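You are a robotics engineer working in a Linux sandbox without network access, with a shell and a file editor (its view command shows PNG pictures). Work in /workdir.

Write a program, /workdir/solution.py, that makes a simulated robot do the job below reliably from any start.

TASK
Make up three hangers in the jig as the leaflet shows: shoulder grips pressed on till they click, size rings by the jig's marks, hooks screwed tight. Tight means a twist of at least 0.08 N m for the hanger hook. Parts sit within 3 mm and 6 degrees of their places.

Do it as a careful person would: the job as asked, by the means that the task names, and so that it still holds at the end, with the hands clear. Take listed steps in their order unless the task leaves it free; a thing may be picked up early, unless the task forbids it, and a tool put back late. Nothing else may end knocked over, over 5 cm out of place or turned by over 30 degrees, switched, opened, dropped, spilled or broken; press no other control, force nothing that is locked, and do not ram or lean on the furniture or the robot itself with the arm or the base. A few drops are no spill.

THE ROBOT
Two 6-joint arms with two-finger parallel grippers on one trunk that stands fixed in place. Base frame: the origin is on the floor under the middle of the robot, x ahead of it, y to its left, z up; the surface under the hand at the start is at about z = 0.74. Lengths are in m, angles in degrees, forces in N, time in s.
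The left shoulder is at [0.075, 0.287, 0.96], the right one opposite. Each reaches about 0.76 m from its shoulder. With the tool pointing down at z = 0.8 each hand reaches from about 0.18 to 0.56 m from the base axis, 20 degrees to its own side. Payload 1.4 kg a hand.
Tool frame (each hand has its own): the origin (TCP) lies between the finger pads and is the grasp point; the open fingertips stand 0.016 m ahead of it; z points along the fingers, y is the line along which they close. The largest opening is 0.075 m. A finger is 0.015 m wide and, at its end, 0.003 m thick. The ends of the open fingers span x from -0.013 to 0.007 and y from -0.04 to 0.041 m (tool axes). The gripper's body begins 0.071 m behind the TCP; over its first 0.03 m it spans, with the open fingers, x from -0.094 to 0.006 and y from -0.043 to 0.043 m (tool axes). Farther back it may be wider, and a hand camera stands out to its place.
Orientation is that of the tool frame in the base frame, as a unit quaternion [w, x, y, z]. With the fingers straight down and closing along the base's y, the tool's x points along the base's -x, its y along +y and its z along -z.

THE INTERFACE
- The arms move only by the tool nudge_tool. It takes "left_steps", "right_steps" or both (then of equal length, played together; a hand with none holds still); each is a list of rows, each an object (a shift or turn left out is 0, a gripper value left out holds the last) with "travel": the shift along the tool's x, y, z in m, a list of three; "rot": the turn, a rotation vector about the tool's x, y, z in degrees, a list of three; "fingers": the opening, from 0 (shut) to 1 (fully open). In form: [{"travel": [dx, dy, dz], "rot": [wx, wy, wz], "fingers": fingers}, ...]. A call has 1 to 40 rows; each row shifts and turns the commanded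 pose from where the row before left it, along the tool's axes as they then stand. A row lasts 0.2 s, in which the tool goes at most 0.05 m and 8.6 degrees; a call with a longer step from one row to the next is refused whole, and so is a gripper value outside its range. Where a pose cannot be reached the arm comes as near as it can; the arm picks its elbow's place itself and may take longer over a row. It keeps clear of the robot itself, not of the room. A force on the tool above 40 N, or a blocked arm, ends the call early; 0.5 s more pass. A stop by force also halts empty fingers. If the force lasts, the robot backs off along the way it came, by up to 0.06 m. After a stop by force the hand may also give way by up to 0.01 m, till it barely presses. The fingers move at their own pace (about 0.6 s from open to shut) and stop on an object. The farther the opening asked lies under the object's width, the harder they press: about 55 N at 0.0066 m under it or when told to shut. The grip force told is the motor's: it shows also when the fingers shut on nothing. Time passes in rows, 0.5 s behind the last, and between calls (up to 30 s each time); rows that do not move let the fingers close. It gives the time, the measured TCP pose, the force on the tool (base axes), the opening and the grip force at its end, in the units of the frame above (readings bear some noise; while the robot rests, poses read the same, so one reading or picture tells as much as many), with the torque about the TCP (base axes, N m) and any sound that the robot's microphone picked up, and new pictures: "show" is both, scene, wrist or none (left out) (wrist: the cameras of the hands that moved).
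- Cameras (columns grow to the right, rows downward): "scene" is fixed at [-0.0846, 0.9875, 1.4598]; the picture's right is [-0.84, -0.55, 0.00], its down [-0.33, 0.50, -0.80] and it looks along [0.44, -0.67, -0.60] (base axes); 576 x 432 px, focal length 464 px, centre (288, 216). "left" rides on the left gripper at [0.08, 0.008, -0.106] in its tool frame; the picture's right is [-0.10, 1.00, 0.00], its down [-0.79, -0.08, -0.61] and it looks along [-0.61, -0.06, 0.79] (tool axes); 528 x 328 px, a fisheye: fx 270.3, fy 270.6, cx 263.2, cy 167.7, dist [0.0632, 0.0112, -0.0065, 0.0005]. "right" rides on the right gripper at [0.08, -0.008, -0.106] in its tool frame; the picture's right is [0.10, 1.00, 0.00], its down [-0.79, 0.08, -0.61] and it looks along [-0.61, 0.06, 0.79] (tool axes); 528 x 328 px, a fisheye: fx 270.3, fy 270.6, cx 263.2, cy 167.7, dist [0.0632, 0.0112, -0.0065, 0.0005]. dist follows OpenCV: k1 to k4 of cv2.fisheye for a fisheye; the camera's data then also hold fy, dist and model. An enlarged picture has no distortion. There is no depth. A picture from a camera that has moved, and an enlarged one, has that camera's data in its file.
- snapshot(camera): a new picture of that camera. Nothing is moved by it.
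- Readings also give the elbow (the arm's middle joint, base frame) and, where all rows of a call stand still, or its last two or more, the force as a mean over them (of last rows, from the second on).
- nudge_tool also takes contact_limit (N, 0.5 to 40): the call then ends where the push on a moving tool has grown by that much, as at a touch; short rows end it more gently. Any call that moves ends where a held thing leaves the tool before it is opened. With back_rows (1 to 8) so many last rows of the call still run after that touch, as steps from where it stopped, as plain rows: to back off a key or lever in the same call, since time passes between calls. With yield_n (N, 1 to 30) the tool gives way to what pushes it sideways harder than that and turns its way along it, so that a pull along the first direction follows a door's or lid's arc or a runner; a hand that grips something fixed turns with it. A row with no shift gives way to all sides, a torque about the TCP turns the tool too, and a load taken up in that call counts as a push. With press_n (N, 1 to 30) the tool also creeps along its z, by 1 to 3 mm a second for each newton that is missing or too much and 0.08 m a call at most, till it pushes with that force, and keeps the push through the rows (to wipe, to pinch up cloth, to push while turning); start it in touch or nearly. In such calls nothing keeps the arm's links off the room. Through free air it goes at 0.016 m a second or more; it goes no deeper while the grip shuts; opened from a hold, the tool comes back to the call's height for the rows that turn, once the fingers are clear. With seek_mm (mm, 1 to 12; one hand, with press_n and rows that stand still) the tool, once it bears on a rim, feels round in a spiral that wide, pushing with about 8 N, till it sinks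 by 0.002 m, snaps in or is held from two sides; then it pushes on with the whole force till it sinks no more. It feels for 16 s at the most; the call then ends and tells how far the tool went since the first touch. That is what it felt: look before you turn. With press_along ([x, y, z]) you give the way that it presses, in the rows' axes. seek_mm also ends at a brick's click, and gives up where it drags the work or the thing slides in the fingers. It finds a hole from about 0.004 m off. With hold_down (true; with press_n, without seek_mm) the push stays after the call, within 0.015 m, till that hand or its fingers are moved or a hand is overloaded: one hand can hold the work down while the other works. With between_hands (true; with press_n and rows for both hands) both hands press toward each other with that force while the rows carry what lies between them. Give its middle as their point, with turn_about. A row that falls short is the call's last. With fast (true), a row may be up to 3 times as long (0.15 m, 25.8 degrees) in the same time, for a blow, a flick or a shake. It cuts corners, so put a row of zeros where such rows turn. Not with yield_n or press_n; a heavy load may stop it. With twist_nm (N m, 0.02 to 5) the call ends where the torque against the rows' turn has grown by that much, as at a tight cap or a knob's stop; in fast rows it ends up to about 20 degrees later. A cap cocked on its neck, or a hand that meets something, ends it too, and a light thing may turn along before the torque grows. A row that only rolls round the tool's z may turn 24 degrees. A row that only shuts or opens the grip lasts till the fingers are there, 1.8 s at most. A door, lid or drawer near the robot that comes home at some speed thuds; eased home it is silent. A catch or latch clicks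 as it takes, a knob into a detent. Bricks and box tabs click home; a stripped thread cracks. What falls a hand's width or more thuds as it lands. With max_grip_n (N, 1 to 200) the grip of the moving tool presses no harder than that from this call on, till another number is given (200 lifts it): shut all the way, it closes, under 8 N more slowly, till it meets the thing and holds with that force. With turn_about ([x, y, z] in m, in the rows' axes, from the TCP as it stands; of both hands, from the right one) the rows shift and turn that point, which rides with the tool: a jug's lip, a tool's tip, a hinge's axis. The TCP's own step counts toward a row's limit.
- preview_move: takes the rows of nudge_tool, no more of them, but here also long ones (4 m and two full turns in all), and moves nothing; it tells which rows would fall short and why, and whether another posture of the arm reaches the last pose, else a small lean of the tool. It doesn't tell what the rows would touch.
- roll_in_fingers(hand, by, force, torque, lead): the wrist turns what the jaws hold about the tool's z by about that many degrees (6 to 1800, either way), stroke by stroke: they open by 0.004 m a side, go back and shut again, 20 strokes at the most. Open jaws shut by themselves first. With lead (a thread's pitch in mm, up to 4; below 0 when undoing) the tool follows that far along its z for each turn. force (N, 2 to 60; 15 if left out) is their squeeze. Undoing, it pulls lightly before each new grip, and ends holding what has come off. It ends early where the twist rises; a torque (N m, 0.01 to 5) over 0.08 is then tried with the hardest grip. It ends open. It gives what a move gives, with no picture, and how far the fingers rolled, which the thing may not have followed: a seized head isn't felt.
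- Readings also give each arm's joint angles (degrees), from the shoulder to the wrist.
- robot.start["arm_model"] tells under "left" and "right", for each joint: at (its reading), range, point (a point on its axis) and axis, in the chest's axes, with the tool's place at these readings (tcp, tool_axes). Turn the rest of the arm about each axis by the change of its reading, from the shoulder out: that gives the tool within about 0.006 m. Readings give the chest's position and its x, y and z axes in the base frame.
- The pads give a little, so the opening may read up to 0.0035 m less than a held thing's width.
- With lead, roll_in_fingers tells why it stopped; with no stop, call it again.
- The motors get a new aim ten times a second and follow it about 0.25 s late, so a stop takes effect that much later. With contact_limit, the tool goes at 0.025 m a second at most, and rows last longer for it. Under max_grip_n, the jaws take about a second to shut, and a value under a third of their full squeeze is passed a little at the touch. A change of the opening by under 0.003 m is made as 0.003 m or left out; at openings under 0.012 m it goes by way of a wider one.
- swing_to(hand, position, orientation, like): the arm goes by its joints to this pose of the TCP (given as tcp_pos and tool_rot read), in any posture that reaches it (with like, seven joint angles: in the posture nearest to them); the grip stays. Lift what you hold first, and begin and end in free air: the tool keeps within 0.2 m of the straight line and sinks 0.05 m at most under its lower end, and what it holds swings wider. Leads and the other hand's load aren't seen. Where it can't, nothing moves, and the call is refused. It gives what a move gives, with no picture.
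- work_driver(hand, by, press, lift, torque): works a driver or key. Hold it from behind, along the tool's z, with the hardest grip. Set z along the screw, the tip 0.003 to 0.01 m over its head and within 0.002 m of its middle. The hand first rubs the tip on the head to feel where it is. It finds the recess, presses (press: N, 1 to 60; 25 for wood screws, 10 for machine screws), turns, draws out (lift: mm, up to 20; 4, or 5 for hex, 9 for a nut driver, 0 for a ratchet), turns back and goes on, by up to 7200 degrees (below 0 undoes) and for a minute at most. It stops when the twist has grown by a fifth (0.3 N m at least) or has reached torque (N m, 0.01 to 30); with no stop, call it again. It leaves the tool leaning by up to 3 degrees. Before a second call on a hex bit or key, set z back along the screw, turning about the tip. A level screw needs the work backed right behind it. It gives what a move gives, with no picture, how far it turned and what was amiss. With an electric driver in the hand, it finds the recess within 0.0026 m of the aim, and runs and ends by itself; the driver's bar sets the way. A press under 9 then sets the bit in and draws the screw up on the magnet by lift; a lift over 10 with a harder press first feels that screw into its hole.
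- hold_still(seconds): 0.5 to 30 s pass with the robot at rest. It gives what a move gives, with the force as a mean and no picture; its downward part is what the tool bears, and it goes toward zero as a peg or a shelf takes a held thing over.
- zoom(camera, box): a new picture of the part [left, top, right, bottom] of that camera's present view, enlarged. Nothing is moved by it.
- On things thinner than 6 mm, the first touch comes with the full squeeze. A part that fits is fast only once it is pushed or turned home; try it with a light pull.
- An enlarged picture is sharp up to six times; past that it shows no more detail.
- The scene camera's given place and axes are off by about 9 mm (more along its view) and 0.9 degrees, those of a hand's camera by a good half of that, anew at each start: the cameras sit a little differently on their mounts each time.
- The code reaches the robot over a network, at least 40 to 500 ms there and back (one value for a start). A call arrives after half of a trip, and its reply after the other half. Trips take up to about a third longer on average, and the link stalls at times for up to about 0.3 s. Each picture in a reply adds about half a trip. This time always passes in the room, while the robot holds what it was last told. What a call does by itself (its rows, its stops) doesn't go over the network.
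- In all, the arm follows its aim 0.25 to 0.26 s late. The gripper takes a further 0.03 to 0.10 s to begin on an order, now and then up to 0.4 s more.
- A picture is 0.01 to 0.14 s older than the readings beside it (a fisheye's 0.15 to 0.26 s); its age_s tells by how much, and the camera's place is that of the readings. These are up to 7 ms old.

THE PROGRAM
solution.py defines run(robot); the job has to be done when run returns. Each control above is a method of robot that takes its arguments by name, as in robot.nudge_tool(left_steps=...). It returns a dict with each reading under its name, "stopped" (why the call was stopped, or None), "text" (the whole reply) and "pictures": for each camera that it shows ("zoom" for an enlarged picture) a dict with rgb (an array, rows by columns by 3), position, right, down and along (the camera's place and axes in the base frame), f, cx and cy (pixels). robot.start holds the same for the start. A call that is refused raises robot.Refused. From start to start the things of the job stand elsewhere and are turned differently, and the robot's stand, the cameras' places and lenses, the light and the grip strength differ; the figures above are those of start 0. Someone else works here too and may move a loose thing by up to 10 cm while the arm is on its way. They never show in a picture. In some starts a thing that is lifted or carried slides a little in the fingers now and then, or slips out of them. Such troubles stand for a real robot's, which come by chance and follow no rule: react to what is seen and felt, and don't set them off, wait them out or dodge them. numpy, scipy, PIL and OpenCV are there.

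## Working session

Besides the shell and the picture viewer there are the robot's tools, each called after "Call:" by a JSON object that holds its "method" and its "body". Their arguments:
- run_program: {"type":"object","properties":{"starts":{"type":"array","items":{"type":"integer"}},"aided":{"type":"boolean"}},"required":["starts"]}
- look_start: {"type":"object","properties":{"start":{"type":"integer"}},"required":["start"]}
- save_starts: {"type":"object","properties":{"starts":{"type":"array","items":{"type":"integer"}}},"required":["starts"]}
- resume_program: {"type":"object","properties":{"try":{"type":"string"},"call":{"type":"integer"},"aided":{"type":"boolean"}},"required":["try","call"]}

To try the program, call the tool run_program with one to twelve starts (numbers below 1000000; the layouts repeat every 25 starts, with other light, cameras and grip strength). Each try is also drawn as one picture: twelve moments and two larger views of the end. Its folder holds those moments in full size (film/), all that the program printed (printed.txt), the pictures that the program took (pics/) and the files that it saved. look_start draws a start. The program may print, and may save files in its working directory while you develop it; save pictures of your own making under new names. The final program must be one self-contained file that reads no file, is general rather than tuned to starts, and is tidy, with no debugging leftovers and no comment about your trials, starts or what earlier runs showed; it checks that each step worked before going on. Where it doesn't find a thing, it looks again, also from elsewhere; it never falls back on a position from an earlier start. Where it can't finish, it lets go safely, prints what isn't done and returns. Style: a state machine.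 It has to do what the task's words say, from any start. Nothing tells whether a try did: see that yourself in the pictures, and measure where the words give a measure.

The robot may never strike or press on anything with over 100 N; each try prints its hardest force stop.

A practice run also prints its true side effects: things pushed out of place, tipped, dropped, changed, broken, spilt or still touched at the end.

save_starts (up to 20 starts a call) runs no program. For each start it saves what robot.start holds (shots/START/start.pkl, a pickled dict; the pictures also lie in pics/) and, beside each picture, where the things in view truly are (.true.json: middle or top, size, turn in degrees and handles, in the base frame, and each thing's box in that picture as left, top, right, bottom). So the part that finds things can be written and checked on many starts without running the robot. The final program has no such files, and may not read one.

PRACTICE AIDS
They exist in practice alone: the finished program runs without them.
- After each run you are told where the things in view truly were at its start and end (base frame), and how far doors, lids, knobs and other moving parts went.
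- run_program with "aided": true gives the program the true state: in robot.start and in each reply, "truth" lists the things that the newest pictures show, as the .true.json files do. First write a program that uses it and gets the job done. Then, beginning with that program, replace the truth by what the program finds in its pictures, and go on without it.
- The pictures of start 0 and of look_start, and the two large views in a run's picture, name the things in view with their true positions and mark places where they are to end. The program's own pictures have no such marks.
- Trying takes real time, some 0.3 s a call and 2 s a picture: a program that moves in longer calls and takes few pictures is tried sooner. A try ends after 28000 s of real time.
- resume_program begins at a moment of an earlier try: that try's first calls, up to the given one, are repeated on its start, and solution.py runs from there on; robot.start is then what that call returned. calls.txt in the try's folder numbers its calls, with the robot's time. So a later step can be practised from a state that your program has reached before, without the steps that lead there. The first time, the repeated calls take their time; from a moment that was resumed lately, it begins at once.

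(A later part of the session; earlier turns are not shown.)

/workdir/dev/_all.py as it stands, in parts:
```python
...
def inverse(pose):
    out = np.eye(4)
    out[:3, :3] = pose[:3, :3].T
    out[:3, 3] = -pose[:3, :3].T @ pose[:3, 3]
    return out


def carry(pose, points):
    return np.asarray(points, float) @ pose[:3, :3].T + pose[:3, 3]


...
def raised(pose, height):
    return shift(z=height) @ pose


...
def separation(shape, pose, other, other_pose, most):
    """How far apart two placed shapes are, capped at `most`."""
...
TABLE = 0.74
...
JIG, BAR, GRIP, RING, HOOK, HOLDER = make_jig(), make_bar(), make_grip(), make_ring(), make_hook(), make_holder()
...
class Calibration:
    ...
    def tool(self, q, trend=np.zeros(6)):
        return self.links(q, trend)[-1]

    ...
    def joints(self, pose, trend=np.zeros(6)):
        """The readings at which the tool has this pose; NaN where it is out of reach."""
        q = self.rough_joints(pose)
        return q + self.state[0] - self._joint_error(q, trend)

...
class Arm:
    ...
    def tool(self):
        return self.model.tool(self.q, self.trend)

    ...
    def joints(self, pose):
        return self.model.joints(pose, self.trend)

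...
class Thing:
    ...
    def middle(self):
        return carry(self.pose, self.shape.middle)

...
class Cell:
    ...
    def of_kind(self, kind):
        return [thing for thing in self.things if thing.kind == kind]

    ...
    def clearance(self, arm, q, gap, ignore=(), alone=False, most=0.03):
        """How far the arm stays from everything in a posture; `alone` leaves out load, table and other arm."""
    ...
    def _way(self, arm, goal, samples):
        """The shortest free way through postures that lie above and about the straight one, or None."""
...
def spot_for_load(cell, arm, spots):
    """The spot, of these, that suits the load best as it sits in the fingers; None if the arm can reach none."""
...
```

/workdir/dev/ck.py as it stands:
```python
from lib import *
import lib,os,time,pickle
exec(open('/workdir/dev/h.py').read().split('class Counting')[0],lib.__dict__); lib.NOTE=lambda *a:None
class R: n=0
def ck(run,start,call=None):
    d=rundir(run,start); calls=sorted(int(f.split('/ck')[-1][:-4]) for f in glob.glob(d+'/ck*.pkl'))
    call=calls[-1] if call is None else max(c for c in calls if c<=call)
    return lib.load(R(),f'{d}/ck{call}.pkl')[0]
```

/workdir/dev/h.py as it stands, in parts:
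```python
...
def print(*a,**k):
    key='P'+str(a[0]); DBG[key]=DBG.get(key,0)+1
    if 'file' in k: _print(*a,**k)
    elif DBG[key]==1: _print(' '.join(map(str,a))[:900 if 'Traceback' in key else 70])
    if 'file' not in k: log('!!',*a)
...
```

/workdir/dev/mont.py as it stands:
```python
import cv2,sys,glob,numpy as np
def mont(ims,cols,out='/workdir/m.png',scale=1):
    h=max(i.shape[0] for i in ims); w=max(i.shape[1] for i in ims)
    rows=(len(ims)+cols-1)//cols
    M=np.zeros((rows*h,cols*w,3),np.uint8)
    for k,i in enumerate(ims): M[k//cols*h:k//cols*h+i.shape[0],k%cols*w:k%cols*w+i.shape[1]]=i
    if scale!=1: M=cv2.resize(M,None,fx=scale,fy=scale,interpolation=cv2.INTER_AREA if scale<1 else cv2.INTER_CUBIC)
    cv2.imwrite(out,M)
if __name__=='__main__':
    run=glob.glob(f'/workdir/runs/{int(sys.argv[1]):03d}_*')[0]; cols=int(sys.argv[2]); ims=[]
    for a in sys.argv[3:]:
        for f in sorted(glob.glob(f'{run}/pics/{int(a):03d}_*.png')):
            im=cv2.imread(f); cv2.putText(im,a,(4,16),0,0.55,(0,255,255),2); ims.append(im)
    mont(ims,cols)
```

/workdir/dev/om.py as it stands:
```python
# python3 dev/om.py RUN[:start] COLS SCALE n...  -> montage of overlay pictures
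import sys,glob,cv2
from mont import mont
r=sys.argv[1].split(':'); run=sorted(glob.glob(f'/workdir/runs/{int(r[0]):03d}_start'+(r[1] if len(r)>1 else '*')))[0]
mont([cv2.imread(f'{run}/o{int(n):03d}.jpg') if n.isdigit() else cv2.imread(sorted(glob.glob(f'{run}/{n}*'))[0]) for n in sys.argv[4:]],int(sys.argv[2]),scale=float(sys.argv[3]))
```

View /workdir/m.png

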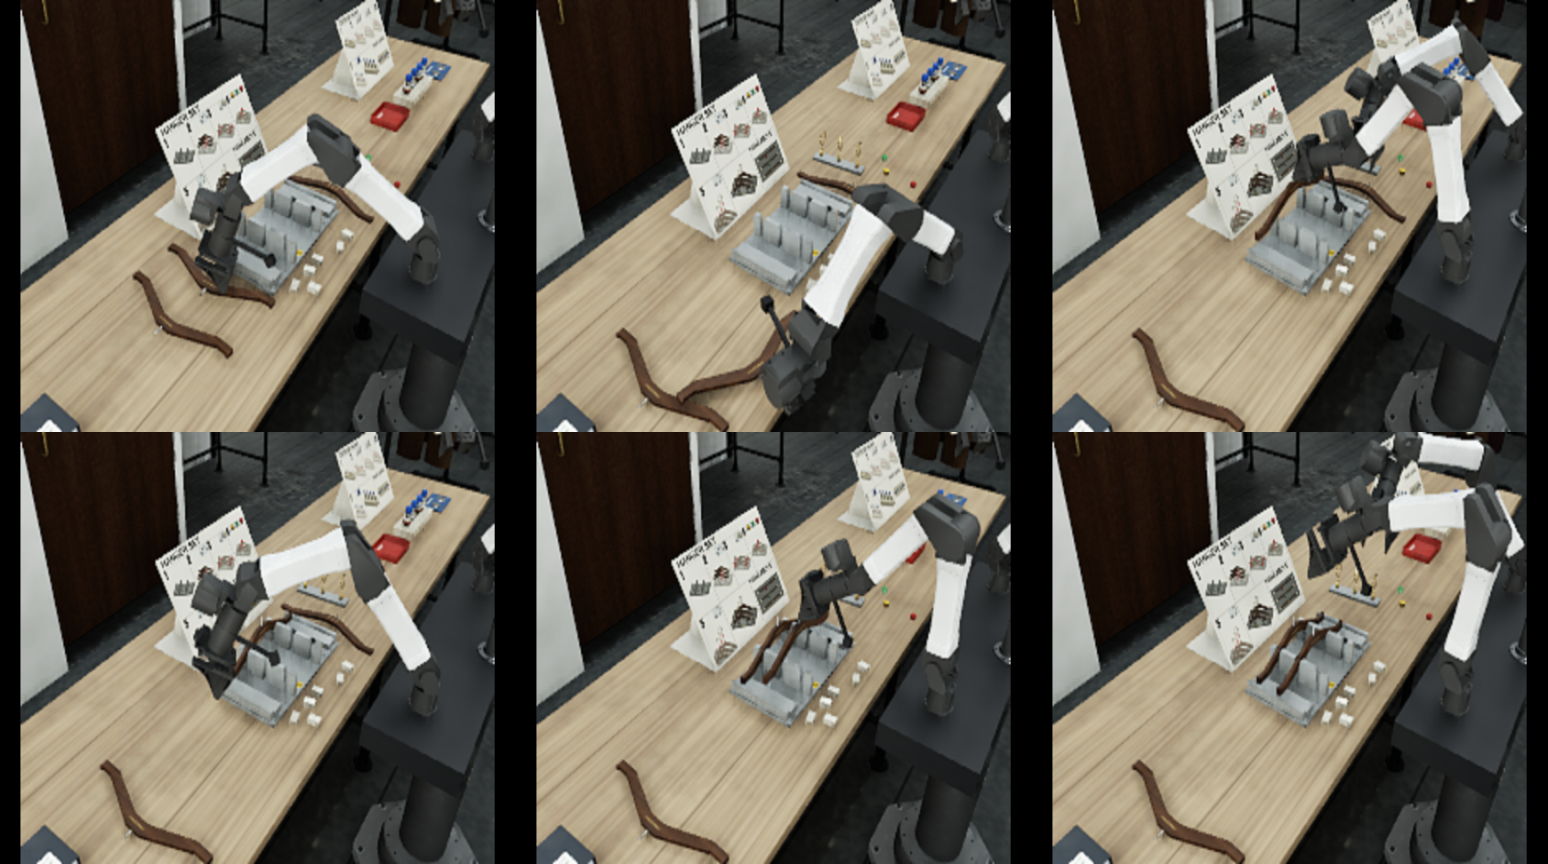

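```bash
cd /workdir && python3 dev/om.py 036:19 3 0.8 96 97 98 99 100 101; cd dev; cat > t114.py <<'EOF'
from ck import *
job=ck(36,19,105); cell=job.cell; thing,arm,_,stop,final=job.transfer
spot=spot_for_load(cell,arm,[stop]); goal=arm.joints(raised(spot.pose@inverse(arm.hold),.028))
path=cell._way(arm,goal,0) or cell._way(arm,goal,60)
print(np.round([arm.q]+path))
other=[b for b in cell.of_kind('bar') if b is not thing and b.middle[1]>.5][0]
for a,b in zip([arm.q]+path,path):
    for q in np.linspace(a,b,12):
        P=arm.model.tool(q)@arm.hold; pts=carry(P,BAR.points)
        print(q.round(0),'clear %.0f'%(cell.clearance(arm,q,arm.gap,most=.06)*1e3),'to bar %.0f'%(separation(BAR,P,BAR,other.pose,.1)*1e3),'low %.0f'%((pts[:,2].min()-TABLE)*1e3),carry(P,[[0,.18,.01],[0,-.18,.01]]).round(2).tolist())
EOF
python3 t114.py
```

```text
[[-28.  53.  70.  39.  90.  -5.]
 [-50.  42.  91.  34. 105.  44.]]
[-28.  53.  70.  39.  90.  -5.] clear -25 to bar 80 low 23 [[0.71, 0.49, 0.77], [0.35, 0.5, 0.78]]
[-30.  52.  72.  39.  91.  -1.] clear 5 to bar 62 low 22 [[0.7, 0.53, 0.77], [0.34, 0.5, 0.78]]
[-32.  51.  74.  38.  92.   4.] clear 18 to bar 32 low 21 [[0.69, 0.57, 0.77], [0.33, 0.49, 0.78]]
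[-34.  50.  76.  38.  94.   8.] clear 13 to bar 13 low 20 [[0.67, 0.61, 0.77], [0.33, 0.49, 0.78]]
[-36.  49.  78.  37.  95.  13.] clear 8 to bar 8 low 20 [[0.65, 0.65, 0.76], [0.33, 0.49, 0.78]]
[-38.  48.  80.  37.  96.  17.] clear 8 to bar 8 low 20 [[0.62, 0.69, 0.76], [0.32, 0.49, 0.78]]
[-40.  47.  82.  37.  98.  22.] clear 9 to bar 9 low 20 [[0.6, 0.72, 0.77], [0.32, 0.49, 0.78]]
[-42.  46.  83.  36.  99.  26.] clear 11 to bar 11 low 21 [[0.57, 0.76, 0.77], [0.32, 0.49, 0.78]]
[-44.  45.  85.  36. 101.  31.] clear 15 to bar 15 low 23 [[0.54, 0.79, 0.77], [0.32, 0.5, 0.78]]
[-46.  44.  87.  35. 102.  35.] clear 16 to bar 16 low 25 [[0.5, 0.81, 0.77], [0.32, 0.5, 0.78]]
[-48.  43.  89.  35. 103.  40.] clear 19 to bar 19 low 27 [[0.46, 0.84, 0.77], [0.32, 0.51, 0.78]]
[-50.  42.  91.  34. 105.  44.] clear 29 to bar 37 low 29 [[0.42, 0.86, 0.77], [0.32, 0.51, 0.77]]
```

View /workdir/m.png

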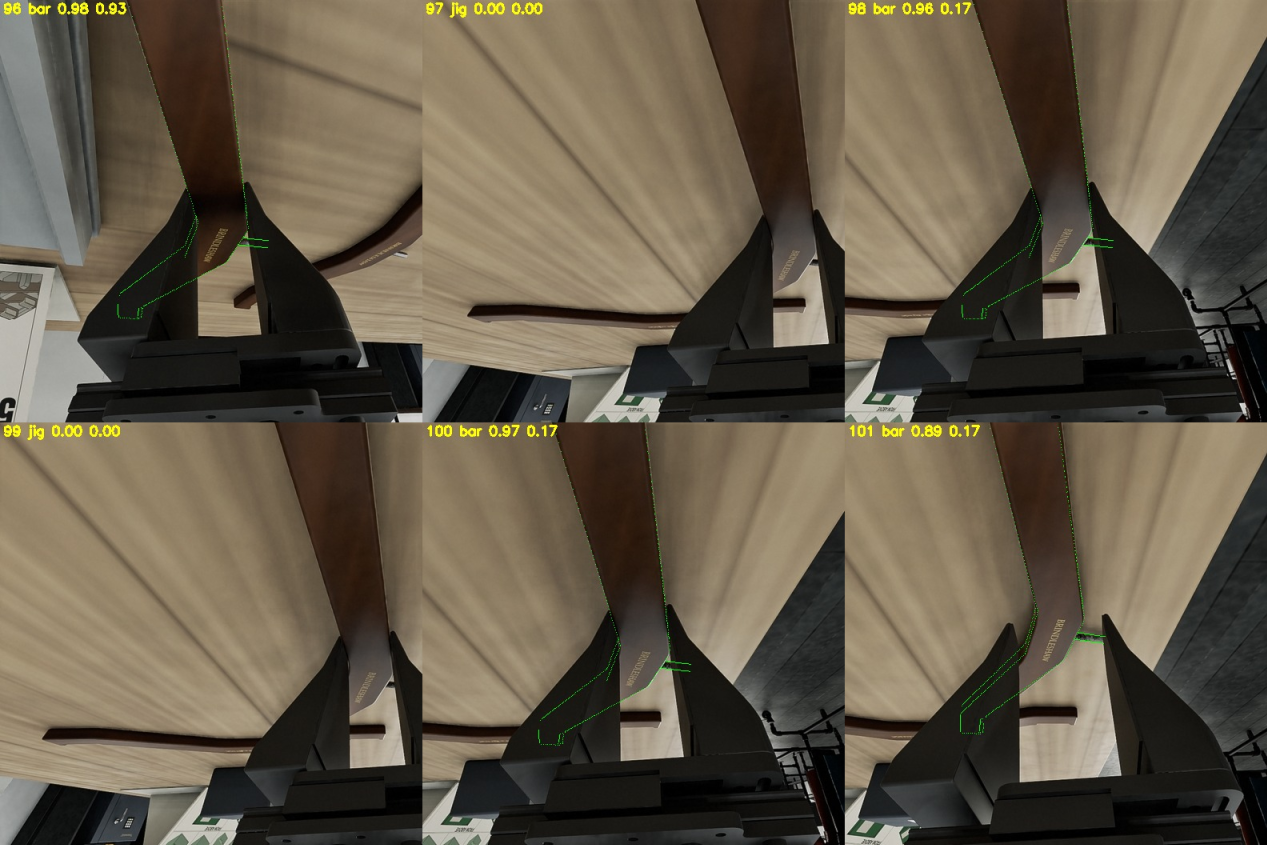

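```bash
cd /workdir && for s in 17 14 18 21 16 26; do echo "== $s"; grep -n '^!!' runs/036_start$s/log.txt | head -8 | cut -c1-100; done; L=$(grep -n 'did not arrive' runs/036_start17/log.txt | head -1 | cut -d: -f1); sed -n "$((L-8)),$((L+12))p" runs/036_start17/log.txt | cut -c1-220;  L=$(grep -n 'no free way' runs/036_start16/log.txt | head -1 | cut -d: -f1); sed -n "$((L-8)),$((L+12))p" runs/036_start16/log.txt | cut -c1-120
```

```text
== 17
489:!! PICK: the left arm did not arrive
1202:!! All three hangers are made up.
1203:!! calls 1866 cpu 353 done 15 MB 150
== 14
210:!! PICK: the bar slipped out of the fingers
1219:!! All three hangers are made up.
1220:!! calls 1848 cpu 411 done 15 MB 149
== 18
236:!! PICK: the bar slipped out of the fingers
296:!! DELIVER: the bar slipped out of the fingers
558:!! FASTEN: the grip did not click home
604:!! FASTEN: the grip did not click home
650:!! FASTEN: the grip did not click home
1308:!! All three hangers are made up.
1309:!! calls 1991 cpu 381 done 15 MB 150
== 21
441:!! PICK: the grip is not where it was
1088:!! All three hangers are made up.
1089:!! calls 1723 cpu 306 done 15 MB 149
== 16
327:!! DELIVER: the bar does not go on
449:!! DELIVER: no free way for the left arm
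506:!! PICK: the grip is not where it was
1339:!! All three hangers are made up.
1340:!! calls 2251 cpu 419 done 15 MB 149
== 26
193:!! DELIVER: the bar does not go on
403:!! DELIVER: the grip is not to be seen at its spot
861:!! FASTEN: the bar is not to be seen
923:!! FASTEN: the left arm was stopped: stopped in row 4 (left hand): the held thing left the tool;
936:!! FASTEN: the left arm was stopped: stopped in row 1 (left hand): the held thing left the tool;
949:!! FASTEN: the left arm was stopped: stopped in row 3 (left hand): the held thing left the tool;
962:!! FASTEN: the left arm was stopped: stopped in row 3 (left hand): the held thing left the tool;
975:!! FASTEN: the left arm was stopped: stopped in row 3 (left hand): the held thing left the tool;
  HEARD snap call 672
  press 13 4.7 -1.1 0.8 15.3 snap
CHOOSE call 675 cpu 182 [the right grip of the middle hanger] 
PICK call 675 cpu 183 [the right grip of the middle hanger] grip at 0.268 0.160 left w20 final tilt 22>22
  o399 c681 l grip 0.85/237/0.76/1 | -1.1 -3.6 0.1 0.1 0.2 -0.0
  TEXT 682 left hand out of reach, approached as far as the arm can: row 3 (row 3: the arm would meet the robot's body; short by 0.005 m and 0.0 degrees) | q 34 14 136 18 104 40
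  o400 c686 l grip 0.84/228/0.73/0 | 0.5 -0.3 -0.0 0.0 0.2 0.0
  TEXT 687 left hand out of reach, approached as far as the arm can: row 4 (row 4: the arm would meet the robot's body; short by 0.007 m and 1.0 degrees) | q 34 15 136 18 104 40
!! PICK: the left arm did not arrive
RECOVER call 687 cpu 184 [the right grip of the middle hanger] 
CHOOSE call 693 cpu 184 [the right grip of the middle hanger] 
PICK call 693 cpu 185 [the right grip of the middle hanger] grip at 0.197 0.287 left w20 final tilt 10>10
  o401 c699 l grip 0.95/259/0.98/1 | 0.3 -2.9 0.3 0.1 -0.2 -0.2
  o402 c706 l grip 0.88/237/0.96/0 | 0.3 -0.3 -0.3 0.0 -0.2 -0.0
  o403 c714 l grip 0.86/237/0.96/1 | 0.1 -0.1 -0.3 0.0 -0.4 0.0
  gap 19.8 off 0.2 -0.3 0.1 -0.1 -0.1 -0.3 q 13 8 155 17 81 -69
  o404 c723 l grip* 0.90/138/0.95/1 | 0.0 0.8 0.4 1.7 0.4 -0.3
DELIVER call 723 cpu 186 [the right grip of the middle hanger] 
  o405 c726 l jig 0.94/669/0.79/2 | 0.0 -1.0 -0.3 -0.1 -0.0 -0.0
  o406 c727 l grip* 0.88/140/0.95/0 | 0.0 0.7 0.5 0.7 0.3 -0.2
  o407 c730 l jig 0.95/586/0.82/1 | 0.3 -0.1 -0.2 -0.1 -0.0 0.0
CHOOSE call 790 cpu 176 [the bar of the near hanger] 
PICK call 790 cpu 177 [the bar of the near hanger] bar at 0.421 -0.072 left w5 relay tilt 15>15
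  o367 c796 l bar 0.92/391/0.84/1 | -1.5 -1.1 -0.1 0.3 -0.1 0.7
  o368 c799 l bar 0.90/359/0.70/1 | -0.3 -0.8 -0.2 0.2 0.4 -1.0
  o369 c802 l bar 0.88/347/0.69/1 | 0.2 -0.1 0.1 0.2 0.1 0.5
  gap 3.4 off -0.7 0.6 0.4 -0.4 0.1 0.1 q 37 57 71 44 78 -50
  o370 c816 l bar* 0.95/277/0.79/8 | 0.3 -4.1 0.3 0.2 -0.1 0.1
DELIVER call 816 cpu 179 [the bar of the near hanger] 
!! DELIVER: no free way for the left arm
RECOVER call 816 cpu 192 [the bar of the near hanger] 
CHOOSE call 820 cpu 192 [the bar of the near hanger] 
DELIVER call 820 cpu 192 [the bar of the near hanger] 
  o371 c823 l jig 0.88/700/0.97/2 | -0.7 -0.3 1.1 -0.1 -0.1 0.0
  o372 c824 l bar* 0.97/279/0.73/0 | 0.4 -0.3 -0.7 -0.1 0.2 -0.1
  o373 c827 l jig 0.87/700/0.97/1 | 0.1 0.2 -0.2 0.0 -0.0 0.1
  o374 c828 l bar* 0.99/279/0.73/1 | 1.4 -0.3 -0.9 0.0 -0.0 0.0
  lined 1 -0.98 0.13 0.00 -0.02 -0.23 0.53
  o375 c835 l bar 0.93/393/0.84/1 | -1.1 0.8 -0.0 0.1 0.3 0.1
CHOOSE call 835 cpu 201 [the bar of the near hanger] 
PICK call 835 cpu 201 [the bar of the near hanger] bar at 0.295 0.681 left w5 final tilt 32>58
  o376 c839 l bar 0.92/362/0.74/1 | -3.9 1.0 0.3 -0.1 0.1 0.1
```

```bash
cd /workdir && for s in 14 18; do for L in $(grep -n '^!!.*\(slipped\|left the tool\)' runs/036_start$s/log.txt | cut -d: -f1); do echo "== $s"; sed -n "$((L-9)),$((L+0))p" runs/036_start$s/log.txt | cut -c1-150; done; done; L=$(grep -n 'grip is not to be seen' runs/036_start26/log.txt | head -1 | cut -d: -f1); sed -n "$((L-16)),$((L+8))p" runs/036_start26/log.txt | cut -c1-120
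```

```text
== 14
  o180 c213 l bar 0.77/305/0.83/1 | -0.7 1.1 -0.4 -0.4 -0.2 0.1
CHOOSE call 213 cpu 91 [the bar of the middle hanger] 
PICK call 213 cpu 92 [the bar of the middle hanger] bar at 0.364 0.514 left w5 final tilt 32>58
  o181 c217 l bar 0.93/370/0.74/4 | 0.1 -1.9 2.0 0.1 0.1 -0.2
  o182 c220 l bar 0.91/368/0.74/1 | 0.9 0.8 0.6 0.0 0.2 -0.4
  o183 c223 l bar 0.93/350/0.74/0 | -0.0 -0.5 0.2 -0.1 0.2 -0.1
  gap 3.4 off -0.1 -0.3 -1.0 0.1 -0.3 -0.0 q -65 55 88 49 59 66
  TEXT 230 stopped in row 6 (left hand): the held thing left the tool; the commanded pose is now the measured one | q -65 55 88 49 59 66
  STOPPED stopped in row 6 (left hand): the held thing left the tool; the commanded pose is now the measured one call 230 F -0.7 0.9 -1.4
!! PICK: the bar slipped out of the fingers
== 18
  o207 c217 l bar 0.95/310/0.41/2 | -1.1 -3.8 0.0 0.0 0.3 -0.2
CHOOSE call 217 cpu 83 [the bar of the middle hanger] 
PICK call 217 cpu 83 [the bar of the middle hanger] bar at 0.382 0.617 left w5 final tilt 32>58
  o208 c221 l bar 0.93/370/0.74/3 | 0.3 0.9 1.9 0.1 0.0 -0.1
  o209 c224 l bar 0.89/361/0.74/1 | 0.1 0.3 0.6 0.1 0.1 -0.1
  o210 c227 l bar 0.91/342/0.74/1 | 0.3 0.3 0.2 -0.1 0.2 -0.3
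  gap 3.5 off 0.1 0.5 0.0 0.0 -0.2 -0.0 q -73 58 79 46 61 76
  TEXT 233 stopped in row 6 (left hand): the held thing left the tool; the commanded pose is now the measured one | q -73 58 79 46 61 76
  STOPPED stopped in row 6 (left hand): the held thing left the tool; the commanded pose is now the measured one call 233 F 0.7 0.5 -1.4
!! PICK: the bar slipped out of the fingers
== 18
PICK call 304 cpu 105 [the bar of the near hanger] bar at 0.431 0.008 right w5 relay tilt 30>60
  o250 c310 r bar 0.91/437/0.81/0 | 0.1 -0.3 0.4 -0.1 -0.1 -0.2
  o251 c313 r bar 0.93/447/0.78/0 | -0.1 -0.1 -0.0 0.1 -0.1 0.0
  o252 c316 r bar 0.92/532/0.80/0 | 0.1 0.1 -0.2 0.2 -0.1 0.0
  gap 3.2 off -1.2 -0.4 -0.4 0.1 -0.1 -0.1 q 24 44 99 26 63 -61
  o253 c323 r bar* 0.88/491/0.79/1 | -1.0 0.7 0.0 0.2 -0.2 0.5
DELIVER call 323 cpu 107 [the bar of the near hanger] 
  TEXT 324 stopped in row 6 (right hand): the held thing left the tool; the commanded pose is now the measured one | q 24 40 97 32 64 -61
  STOPPED stopped in row 6 (right hand): the held thing left the tool; the commanded pose is now the measured one call 324 F -0.6 -0.3 -1.5
!! DELIVER: the bar slipped out of the fingers
  o322 c606 r bar 0.89/148/0.92/19 | 1.1 1.9 1.2 0.3 -1.6 -0.0
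  o323,324 c606 l grip* 0.84/278/0.97/0 | 0.3 -0.0 -0.1 -0.2 -0.3 0.0
  depth -0.6 0.5 7.3 -0.4 1.0 0.3
  o325 c609 l bar 0.84/76/0.95/2 | -0.1 -0.6 0.0 0.0 -0.8 0.2
  o326 c610 r bar 0.90/149/0.81/23 | 1.2 2.1 1.4 0.3 -1.8 -0.1
  o327,328 c610 l grip* 0.70/310/0.93/2 | -1.2 0.4 0.1 1.4 1.6 1.5
  miss 2.77 -0.97 -0.00 -0.89 -2.72 -1.80 q 8 58 59 24 95 10
  lined 1 -0.40 0.08 -0.00 -1.06 -0.70 -0.44
  o329 c612 l bar 0.86/103/0.99/1 | -0.5 -0.7 -0.1 -0.0 0.5 -0.0
  o330 c613 r bar 0.90/166/0.71/27 | 1.2 2.2 1.6 0.3 -1.5 0.2
  o331,332 c613 l grip* 0.86/372/0.97/3 | 2.3 -0.5 -0.5 -1.1 -1.7 -1.7
  miss -2.47 0.48 -0.00 0.03 2.40 0.98 q 8 55 63 20 94 9
  lined 2 0.09 -0.27 -0.00 0.20 0.73 -0.39
  o333 c616 l bar 0.86/96/0.98/2 | -0.6 -1.1 -0.4 -0.1 0.5 -0.0
  o334 c619 r bar 0.89/133/0.81/4 | 0.4 0.4 0.1 0.1 -1.5 0.4
  o335,336 c619 l grip* 0.54/391/0.85/2 BAD | -2.1 0.0 -2.1 -0.3 1.0 -0.2
!! DELIVER: the grip is not to be seen at its spot
RECOVER call 619 cpu 162 [the left grip of the far hanger] 
CHOOSE call 626 cpu 162 [the left grip of the far hanger] 
DELIVER call 626 cpu 162 [the left grip of the far hanger] 
  o337 c631 l jig 0.91/444/0.73/1 | 0.1 -0.1 -0.4 -0.1 0.0 -0.0
  o338 c632 l grip* 0.83/171/0.98/1 | -0.4 0.1 0.5 -0.3 -0.9 0.1
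  o339 c635 l jig 0.92/393/0.48/2 | 0.3 -0.4 -0.2 -0.0 0.0 0.0
  o340 c636 l grip* 0.84/171/0.98/0 | -0.7 0.0 0.3 0.1 1.2 0.0
  o341 c639 r jig 0.90/700/0.43/1 | 0.3 -0.6 -0.4 -0.0 0.1 -0.0
```

```bash
cd /workdir && wc -l src/* && cat src/e_arm.py
```

```text
   188 src/a_geometry.py
   341 src/b_vision.py
   127 src/c_parts.py
    82 src/d_calibration.py
   258 src/e_arm.py
   123 src/f_finding.py
   326 src/g_cell.py
   248 src/h_planning.py
   279 src/i_handling.py
   259 src/j_job.py
     4 src/z_run.py
  2235 total


# ---------------------------------------------------------------- driving an arm

FRICTION, LOAD_FRICTION = np.array([0.22, 0.38, 0.75, 0.55, 0.63, 0.6]), np.array([0, 0.085, 0, 0.2, 0, 0])
NUDGE_SCATTER = np.array([0.06, 0.08, 0.1, 0.06, 0.05, 0.05])
STIFFNESS = np.array([80, 80, 80, 10, 10, 10]) * DEG
FULL_GAP = 0.075
SHOULDER = np.eye(6)[1]
PARKED = np.array([-35, -25, 95, 60, 90, 0.0])


class Trouble(Exception):
    """A step did not go as planned; `lost` is a thing whose place is no longer known."""

    def __init__(self, text, lost=None):
        super().__init__(text)
        self.lost = lost


class Unseen(Trouble):
    """The cameras do not show a thing where it should be."""


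def best_nudge(slope, miss):
    """The joint changes that best undo a miss, given that each joint that moves lands a little off."""
    choices = []
    for used in itertools.product((0.0, 1.0), repeat=6):
        part = slope * used
        change = np.linalg.solve(part.T @ part + 0.05 * np.eye(6), part.T @ miss)
        choices.append((((miss - part @ change) ** 2).sum() + ((part * NUDGE_SCATTER) ** 2).sum(), change))
    return min(choices[1:], key=lambda choice: choice[0])[1]


class Arm:
    """One arm: its readings, its calibration, and moves planned in joint space."""

    def __init__(self, robot, hand):
        self.robot, self.hand = robot, hand
        self.model, self.camera = Calibration(hand), camera_mount(hand)
        self.q, self.trend = np.delete(robot.start[hand + '_joint angles'], 2), np.zeros(6)
        self.aim, self.synced, self.stickiness = self.q, False, np.zeros((2, 6))
        self.lens, self.tone = View(robot.start['pictures'][hand]), np.zeros(3)
        self.load, self.hold, self.held_gap, self.heard = None, None, 0.0, ''
        self.read(robot.start)

    def read(self, reply):
        """Takes in a reply; the joint and pose readings together are finer than either."""
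        q = np.delete(reply[self.hand + '_joint angles'], 2)
        miss = reply[self.hand + '_tcp_pos'] - forward(q, self.hand)[:3, 3]
        slope = jacobian(q, self.hand)[:3]
        q = q + slope.T @ np.linalg.solve(slope @ slope.T + np.eye(3) * (2.5 * MM) ** 2, miss)
        change = q - self.q
        self.trend = np.clip(self.trend + change / 0.15, -1, 1)
        self.model.fade(abs(change).max())
        self.q, self.gap = q, reply[self.hand + '_finger_gap']
        self.heard += str(reply.get('heard') or '')
        if reply.get('stopped'):
            self.aim, self.synced = self.q, False
        if self.load is not None:
            self.load.pose = self.tool @ self.hold
            if self.gap < self.held_gap / 2:
                lost, self.load = self.load, None
                raise Trouble(f'the {lost.kind} slipped out of the fingers', lost)

    @property
    def tool(self):
        return self.model.tool(self.q, self.trend)

    @property
    def parked(self):
        return abs(self.q - PARKED).max() < 5

    def joints(self, pose):
        return self.model.joints(pose, self.trend)

    def friction(self, q):
        """How far each joint trails its command in this posture."""
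        return FRICTION + LOAD_FRICTION * abs(gravity_torques(q, self.hand))

    def rest(self):
        self.read(self.robot.hold_still(seconds=0.5))

    def sync(self, lift=0.0):
        """Makes the commanded pose known again by naming it outright, with the shoulder lifted by some degrees."""
        pose = forward(self.q - SHOULDER * lift, self.hand)
        x, y, z, w = Rotation.from_matrix(pose[:3, :3]).as_quat()
        with contextlib.suppress(self.robot.Refused):
            self.read(self.robot.swing_to(hand=self.hand, position=pose[:3, 3].tolist(), orientation=[w, x, y, z],
                                          like=np.insert(self.q, 2, 0).tolist()))
            self.aim, self.synced = joints_for(pose, self.hand), True

    def _call(self, rows, **options):
        reply = self.robot.nudge_tool(**{self.hand + '_steps': rows}, **options)
        NOTE('call', self, reply)
        self.read(reply)
        if reply['stopped']:
            raise Trouble(f'the {self.hand} arm was stopped: {reply["stopped"]}')

    def drive(self, aims, pace=1.0, dwell=0):
        """Commands these joint angles in turn. Pace 1 is full speed; `dwell` adds rows at rest."""
        if not np.isfinite(aims).all():
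            raise Trouble(f'the {self.hand} arm cannot reach that far')
        rows, pose = [], forward(self.aim, self.hand)
        for aim in aims:
            speeds = np.array([jacobian(q, self.hand) @ (aim - self.aim) for q in np.linspace(self.aim, aim, 7)])
            size = max((np.linalg.norm(speeds.reshape(-1, 2, 3), axis=2) / [0.04, 7 * DEG]).max(),
                       abs(aim - self.aim).max() / 6)
            for q in np.linspace(self.aim, aim, int(size / pace) + 2)[1:]:
                last, pose = pose, forward(q, self.hand)
                step = step_between(last, pose)
                rows.append({'travel': step[:3].tolist(), 'rot': (step[3:] / DEG).tolist()})
            self.aim = np.array(aim, float)
        rows += [{}] * dwell
        for first in range(0, len(rows), 40):
            self._call(rows[first:first + 40])

    def move(self, path, pace=1.0, slack=5.0):
        """Takes the joints along a path, each aimed ahead by what friction will hold it back."""
        aims = [q + self.friction(q) * np.clip((q - last) / 0.15, -1, 1) for last, q in zip([self.q, *path], path)]
        self.drive(aims, pace)
        if abs(self.q - path[-1]).max() > slack:
            self.aim, self.synced = self.q, False
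            raise Trouble(f'the {self.hand} arm did not arrive')

    def glide(self, goal, pace=0.4):
        """Takes the tool to a pose in a straight line."""
        start = self.tool
        step = step_between(start, goal)
        count = int(max(np.linalg.norm(step[:3]) / (8 * MM), np.linalg.norm(step[3:]) / (4 * DEG))) + 1
        self.move([self.joints(start @ from_step(step * (k + 1) / count)) for k in range(count)], pace)

    def relax(self):
        """Commands the present posture, so that no joint creeps on."""
        self.drive([self.q])

    def nudge(self, change):
        """Pushes joints just past their friction and lets go again; learns how hard to push."""
        start, way, joints = self.q, np.sign(change), np.arange(6)
        side, friction = (way > 0).astype(int), self.friction(start)
        self.drive([start + change + way * (friction + self.stickiness[side, joints])] * 3 + [start + change])
        NOTE('nudge', self, start, change)
        short = np.clip(way * (start + change - self.q), -0.4, 0.4)
        stuck = abs(self.q - start) < 0.4 * abs(change)
        self.stickiness[side, joints] += 0.3 * short + 0.06 * stuck
        self.stickiness = np.clip(self.stickiness, -friction, 1.0)

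    def _miss(self, q, goal, point):
        """The shift of a point that rides with the tool, and the turn, from a posture to a goal; in the room's axes."""
        tool = self.model.tool(q, self.trend)
        return np.r_[carry(goal, point) - carry(tool, point), tool[:3, :3] @ step_between(tool, goal)[3:]]

    def _slope(self, q, point):
        return jacobian(q, self.hand, carry(forward(q, self.hand), point))

    def settle(self, goal, tolerance, point=np.zeros(3), tries=8):
        """Nudges single joints till the tool has the goal pose, within a tolerance (mm, degrees) at the point."""
        scale = MM_DEG * tolerance
        for _ in range(tries):
            miss = self._miss(self.q, goal, point) / scale
            if abs(miss).max() <= 1:
                break
            self.nudge(best_nudge(self._slope(self.q, point) / scale[:, None], miss))

    def landing(self, point, height):
        """The readings at which the shoulder alone brings a point that rides with the tool to this height."""
        q = self.q
        for _ in range(3):
            q = q + SHOULDER * (height - carry(self.model.tool(q, self.trend), point)[2]) / self._slope(q, point)[2, 1]
        return q

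    def landing_miss(self, goal, point):
        return self._miss(self.landing(point, carry(goal, point)[2]), goal, point) / MM_DEG

    def line_up(self, goal, tolerance, point, tries=14):
        """Hovers a centimetre over the goal pose, so that the shoulder alone would lower the tool onto it."""
        floor = carry(goal, point)[2]
        for attempt in range(tries):
            miss, q = self.landing_miss(goal, point) / tolerance, self.landing(point, floor)
            slope, change = self._slope(q, point), np.zeros(6)
            if abs(miss).max() > 1:
                level = slope - np.outer(slope[:, 1], slope[2] / slope[2, 1])
                change = best_nudge(level / (MM_DEG * tolerance)[:, None], miss) * (1 - SHOULDER)
            height = carry(self.tool, point)[2] + slope[2] @ change - floor
            if not 5 * MM < height < 16 * MM:
                change = change + SHOULDER * (10.5 * MM - height) / slope[2, 1]
            if not change.any():
                break
            self.nudge(change)
        NOTE('lined', attempt, self.landing_miss(goal, point))

    def lower(self, point, height):
        """Brings a point that rides with the tool to this height by the shoulder alone."""
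        q = self.landing(point, height)
        self.drive([q + SHOULDER * self.friction(q) * np.sign(q - self.q)], 0.06, dwell=2)
        self.relax()

    def deflection(self, q, force, point):
        """How far beyond a posture the command must lie for a blocked point of the tool to push with a force."""
        spring = self._slope(q, point)[:3].T @ force / DEG / STIFFNESS
        return spring + np.clip(spring, -self.friction(q), self.friction(q))

    def lean_on(self, force, point, seconds):
        """Has the robot itself press with a force, by creeping the way that the soft joints give under it."""
        slope = self._slope(self.q, point)[:3]
        way = unit(slope @ (slope.T @ force / STIFFNESS))
        self._call([{}] * round(seconds / 0.2), press_n=float(force @ way), hold_down=True,
                   press_along=(way @ self.tool[:3, :3]).tolist())
        self.aim, self.synced = self.q, False

    def fingers(self, gap, force=200):
        self._call([{'fingers': float(np.clip(gap / FULL_GAP, 0, 1))}], max_grip_n=force)

    def _picture(self, point, radius):
        if point is None:
            return self.robot.snapshot(camera=self.hand)['pictures'][self.hand]
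        local = carry(inverse(self.tool @ self.camera), point)
        half = np.clip(self.lens.focal[0] * np.arctan2(radius, np.linalg.norm(local)), 40, 163)
        middle = np.clip(self.lens.pixels(local), half, np.array(self.lens.rgb.shape[1::-1]) - half)
        box = np.r_[middle - half, middle + half].round().astype(int).tolist()
        return self.robot.zoom(camera=self.hand, box=box)['pictures']['zoom']

    def look(self, point=None, radius=0.0):
        """A picture from the hand's camera at rest: whole, or enlarged about a ball in the room."""
        for _ in range(3):
            view = View(self._picture(point, radius), self.tone)
            crept = step_between(view.pose, forward(self.q, self.hand) @ camera_mount(self.hand))[3:]
            if np.linalg.norm(crept) < 0.22 * DEG:
                break
            NOTE('crept', np.linalg.norm(crept) / DEG)
            self.rest()
        view.pose = self.tool @ self.camera
        return view

    def find_camera(self, view):
        """Finds the camera's true place on the hand from where it sees the fingers."""
        view.pose, outline = camera_mount(self.hand), finger_outline(self.gap)
        fits = []
        for depth in (-10 * MM, 0, 10 * MM):
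            guess = shift(*view.pose[:3, 2] * depth)
            for middle, offset in best_shifts(view, outline, guess, (), 45, 2):
                start = shift(*(view.rays(middle + offset) - view.rays(middle)) * (0.13 + depth)) @ guess
                fits.append(Fit(outline, [view], np.eye(4), [8 * MM] * 3 + [0.5 * DEG] * 3, (), (6, 4, 2), start))
        best = max(fits, key=lambda fit: fit.support)
        if best.support > 0.7:
            self.camera = inverse(best.pose) @ view.pose
        return best.support > 0.7

    def screen(self):
        """The hand as something that hides part of its own picture."""
        return hand_shape(round(self.gap / MM), False), self.tool

    def body(self):
        """The arm and its hand as placed shapes; none while it is parked out of the way."""
        if self.parked:
            return []
        links = self.model.links(self.q)
        return [(hand_shape(round(self.gap / MM)), links[-1])] + [(shape, links[k]) for k, shape in LIMBS.items()]
```

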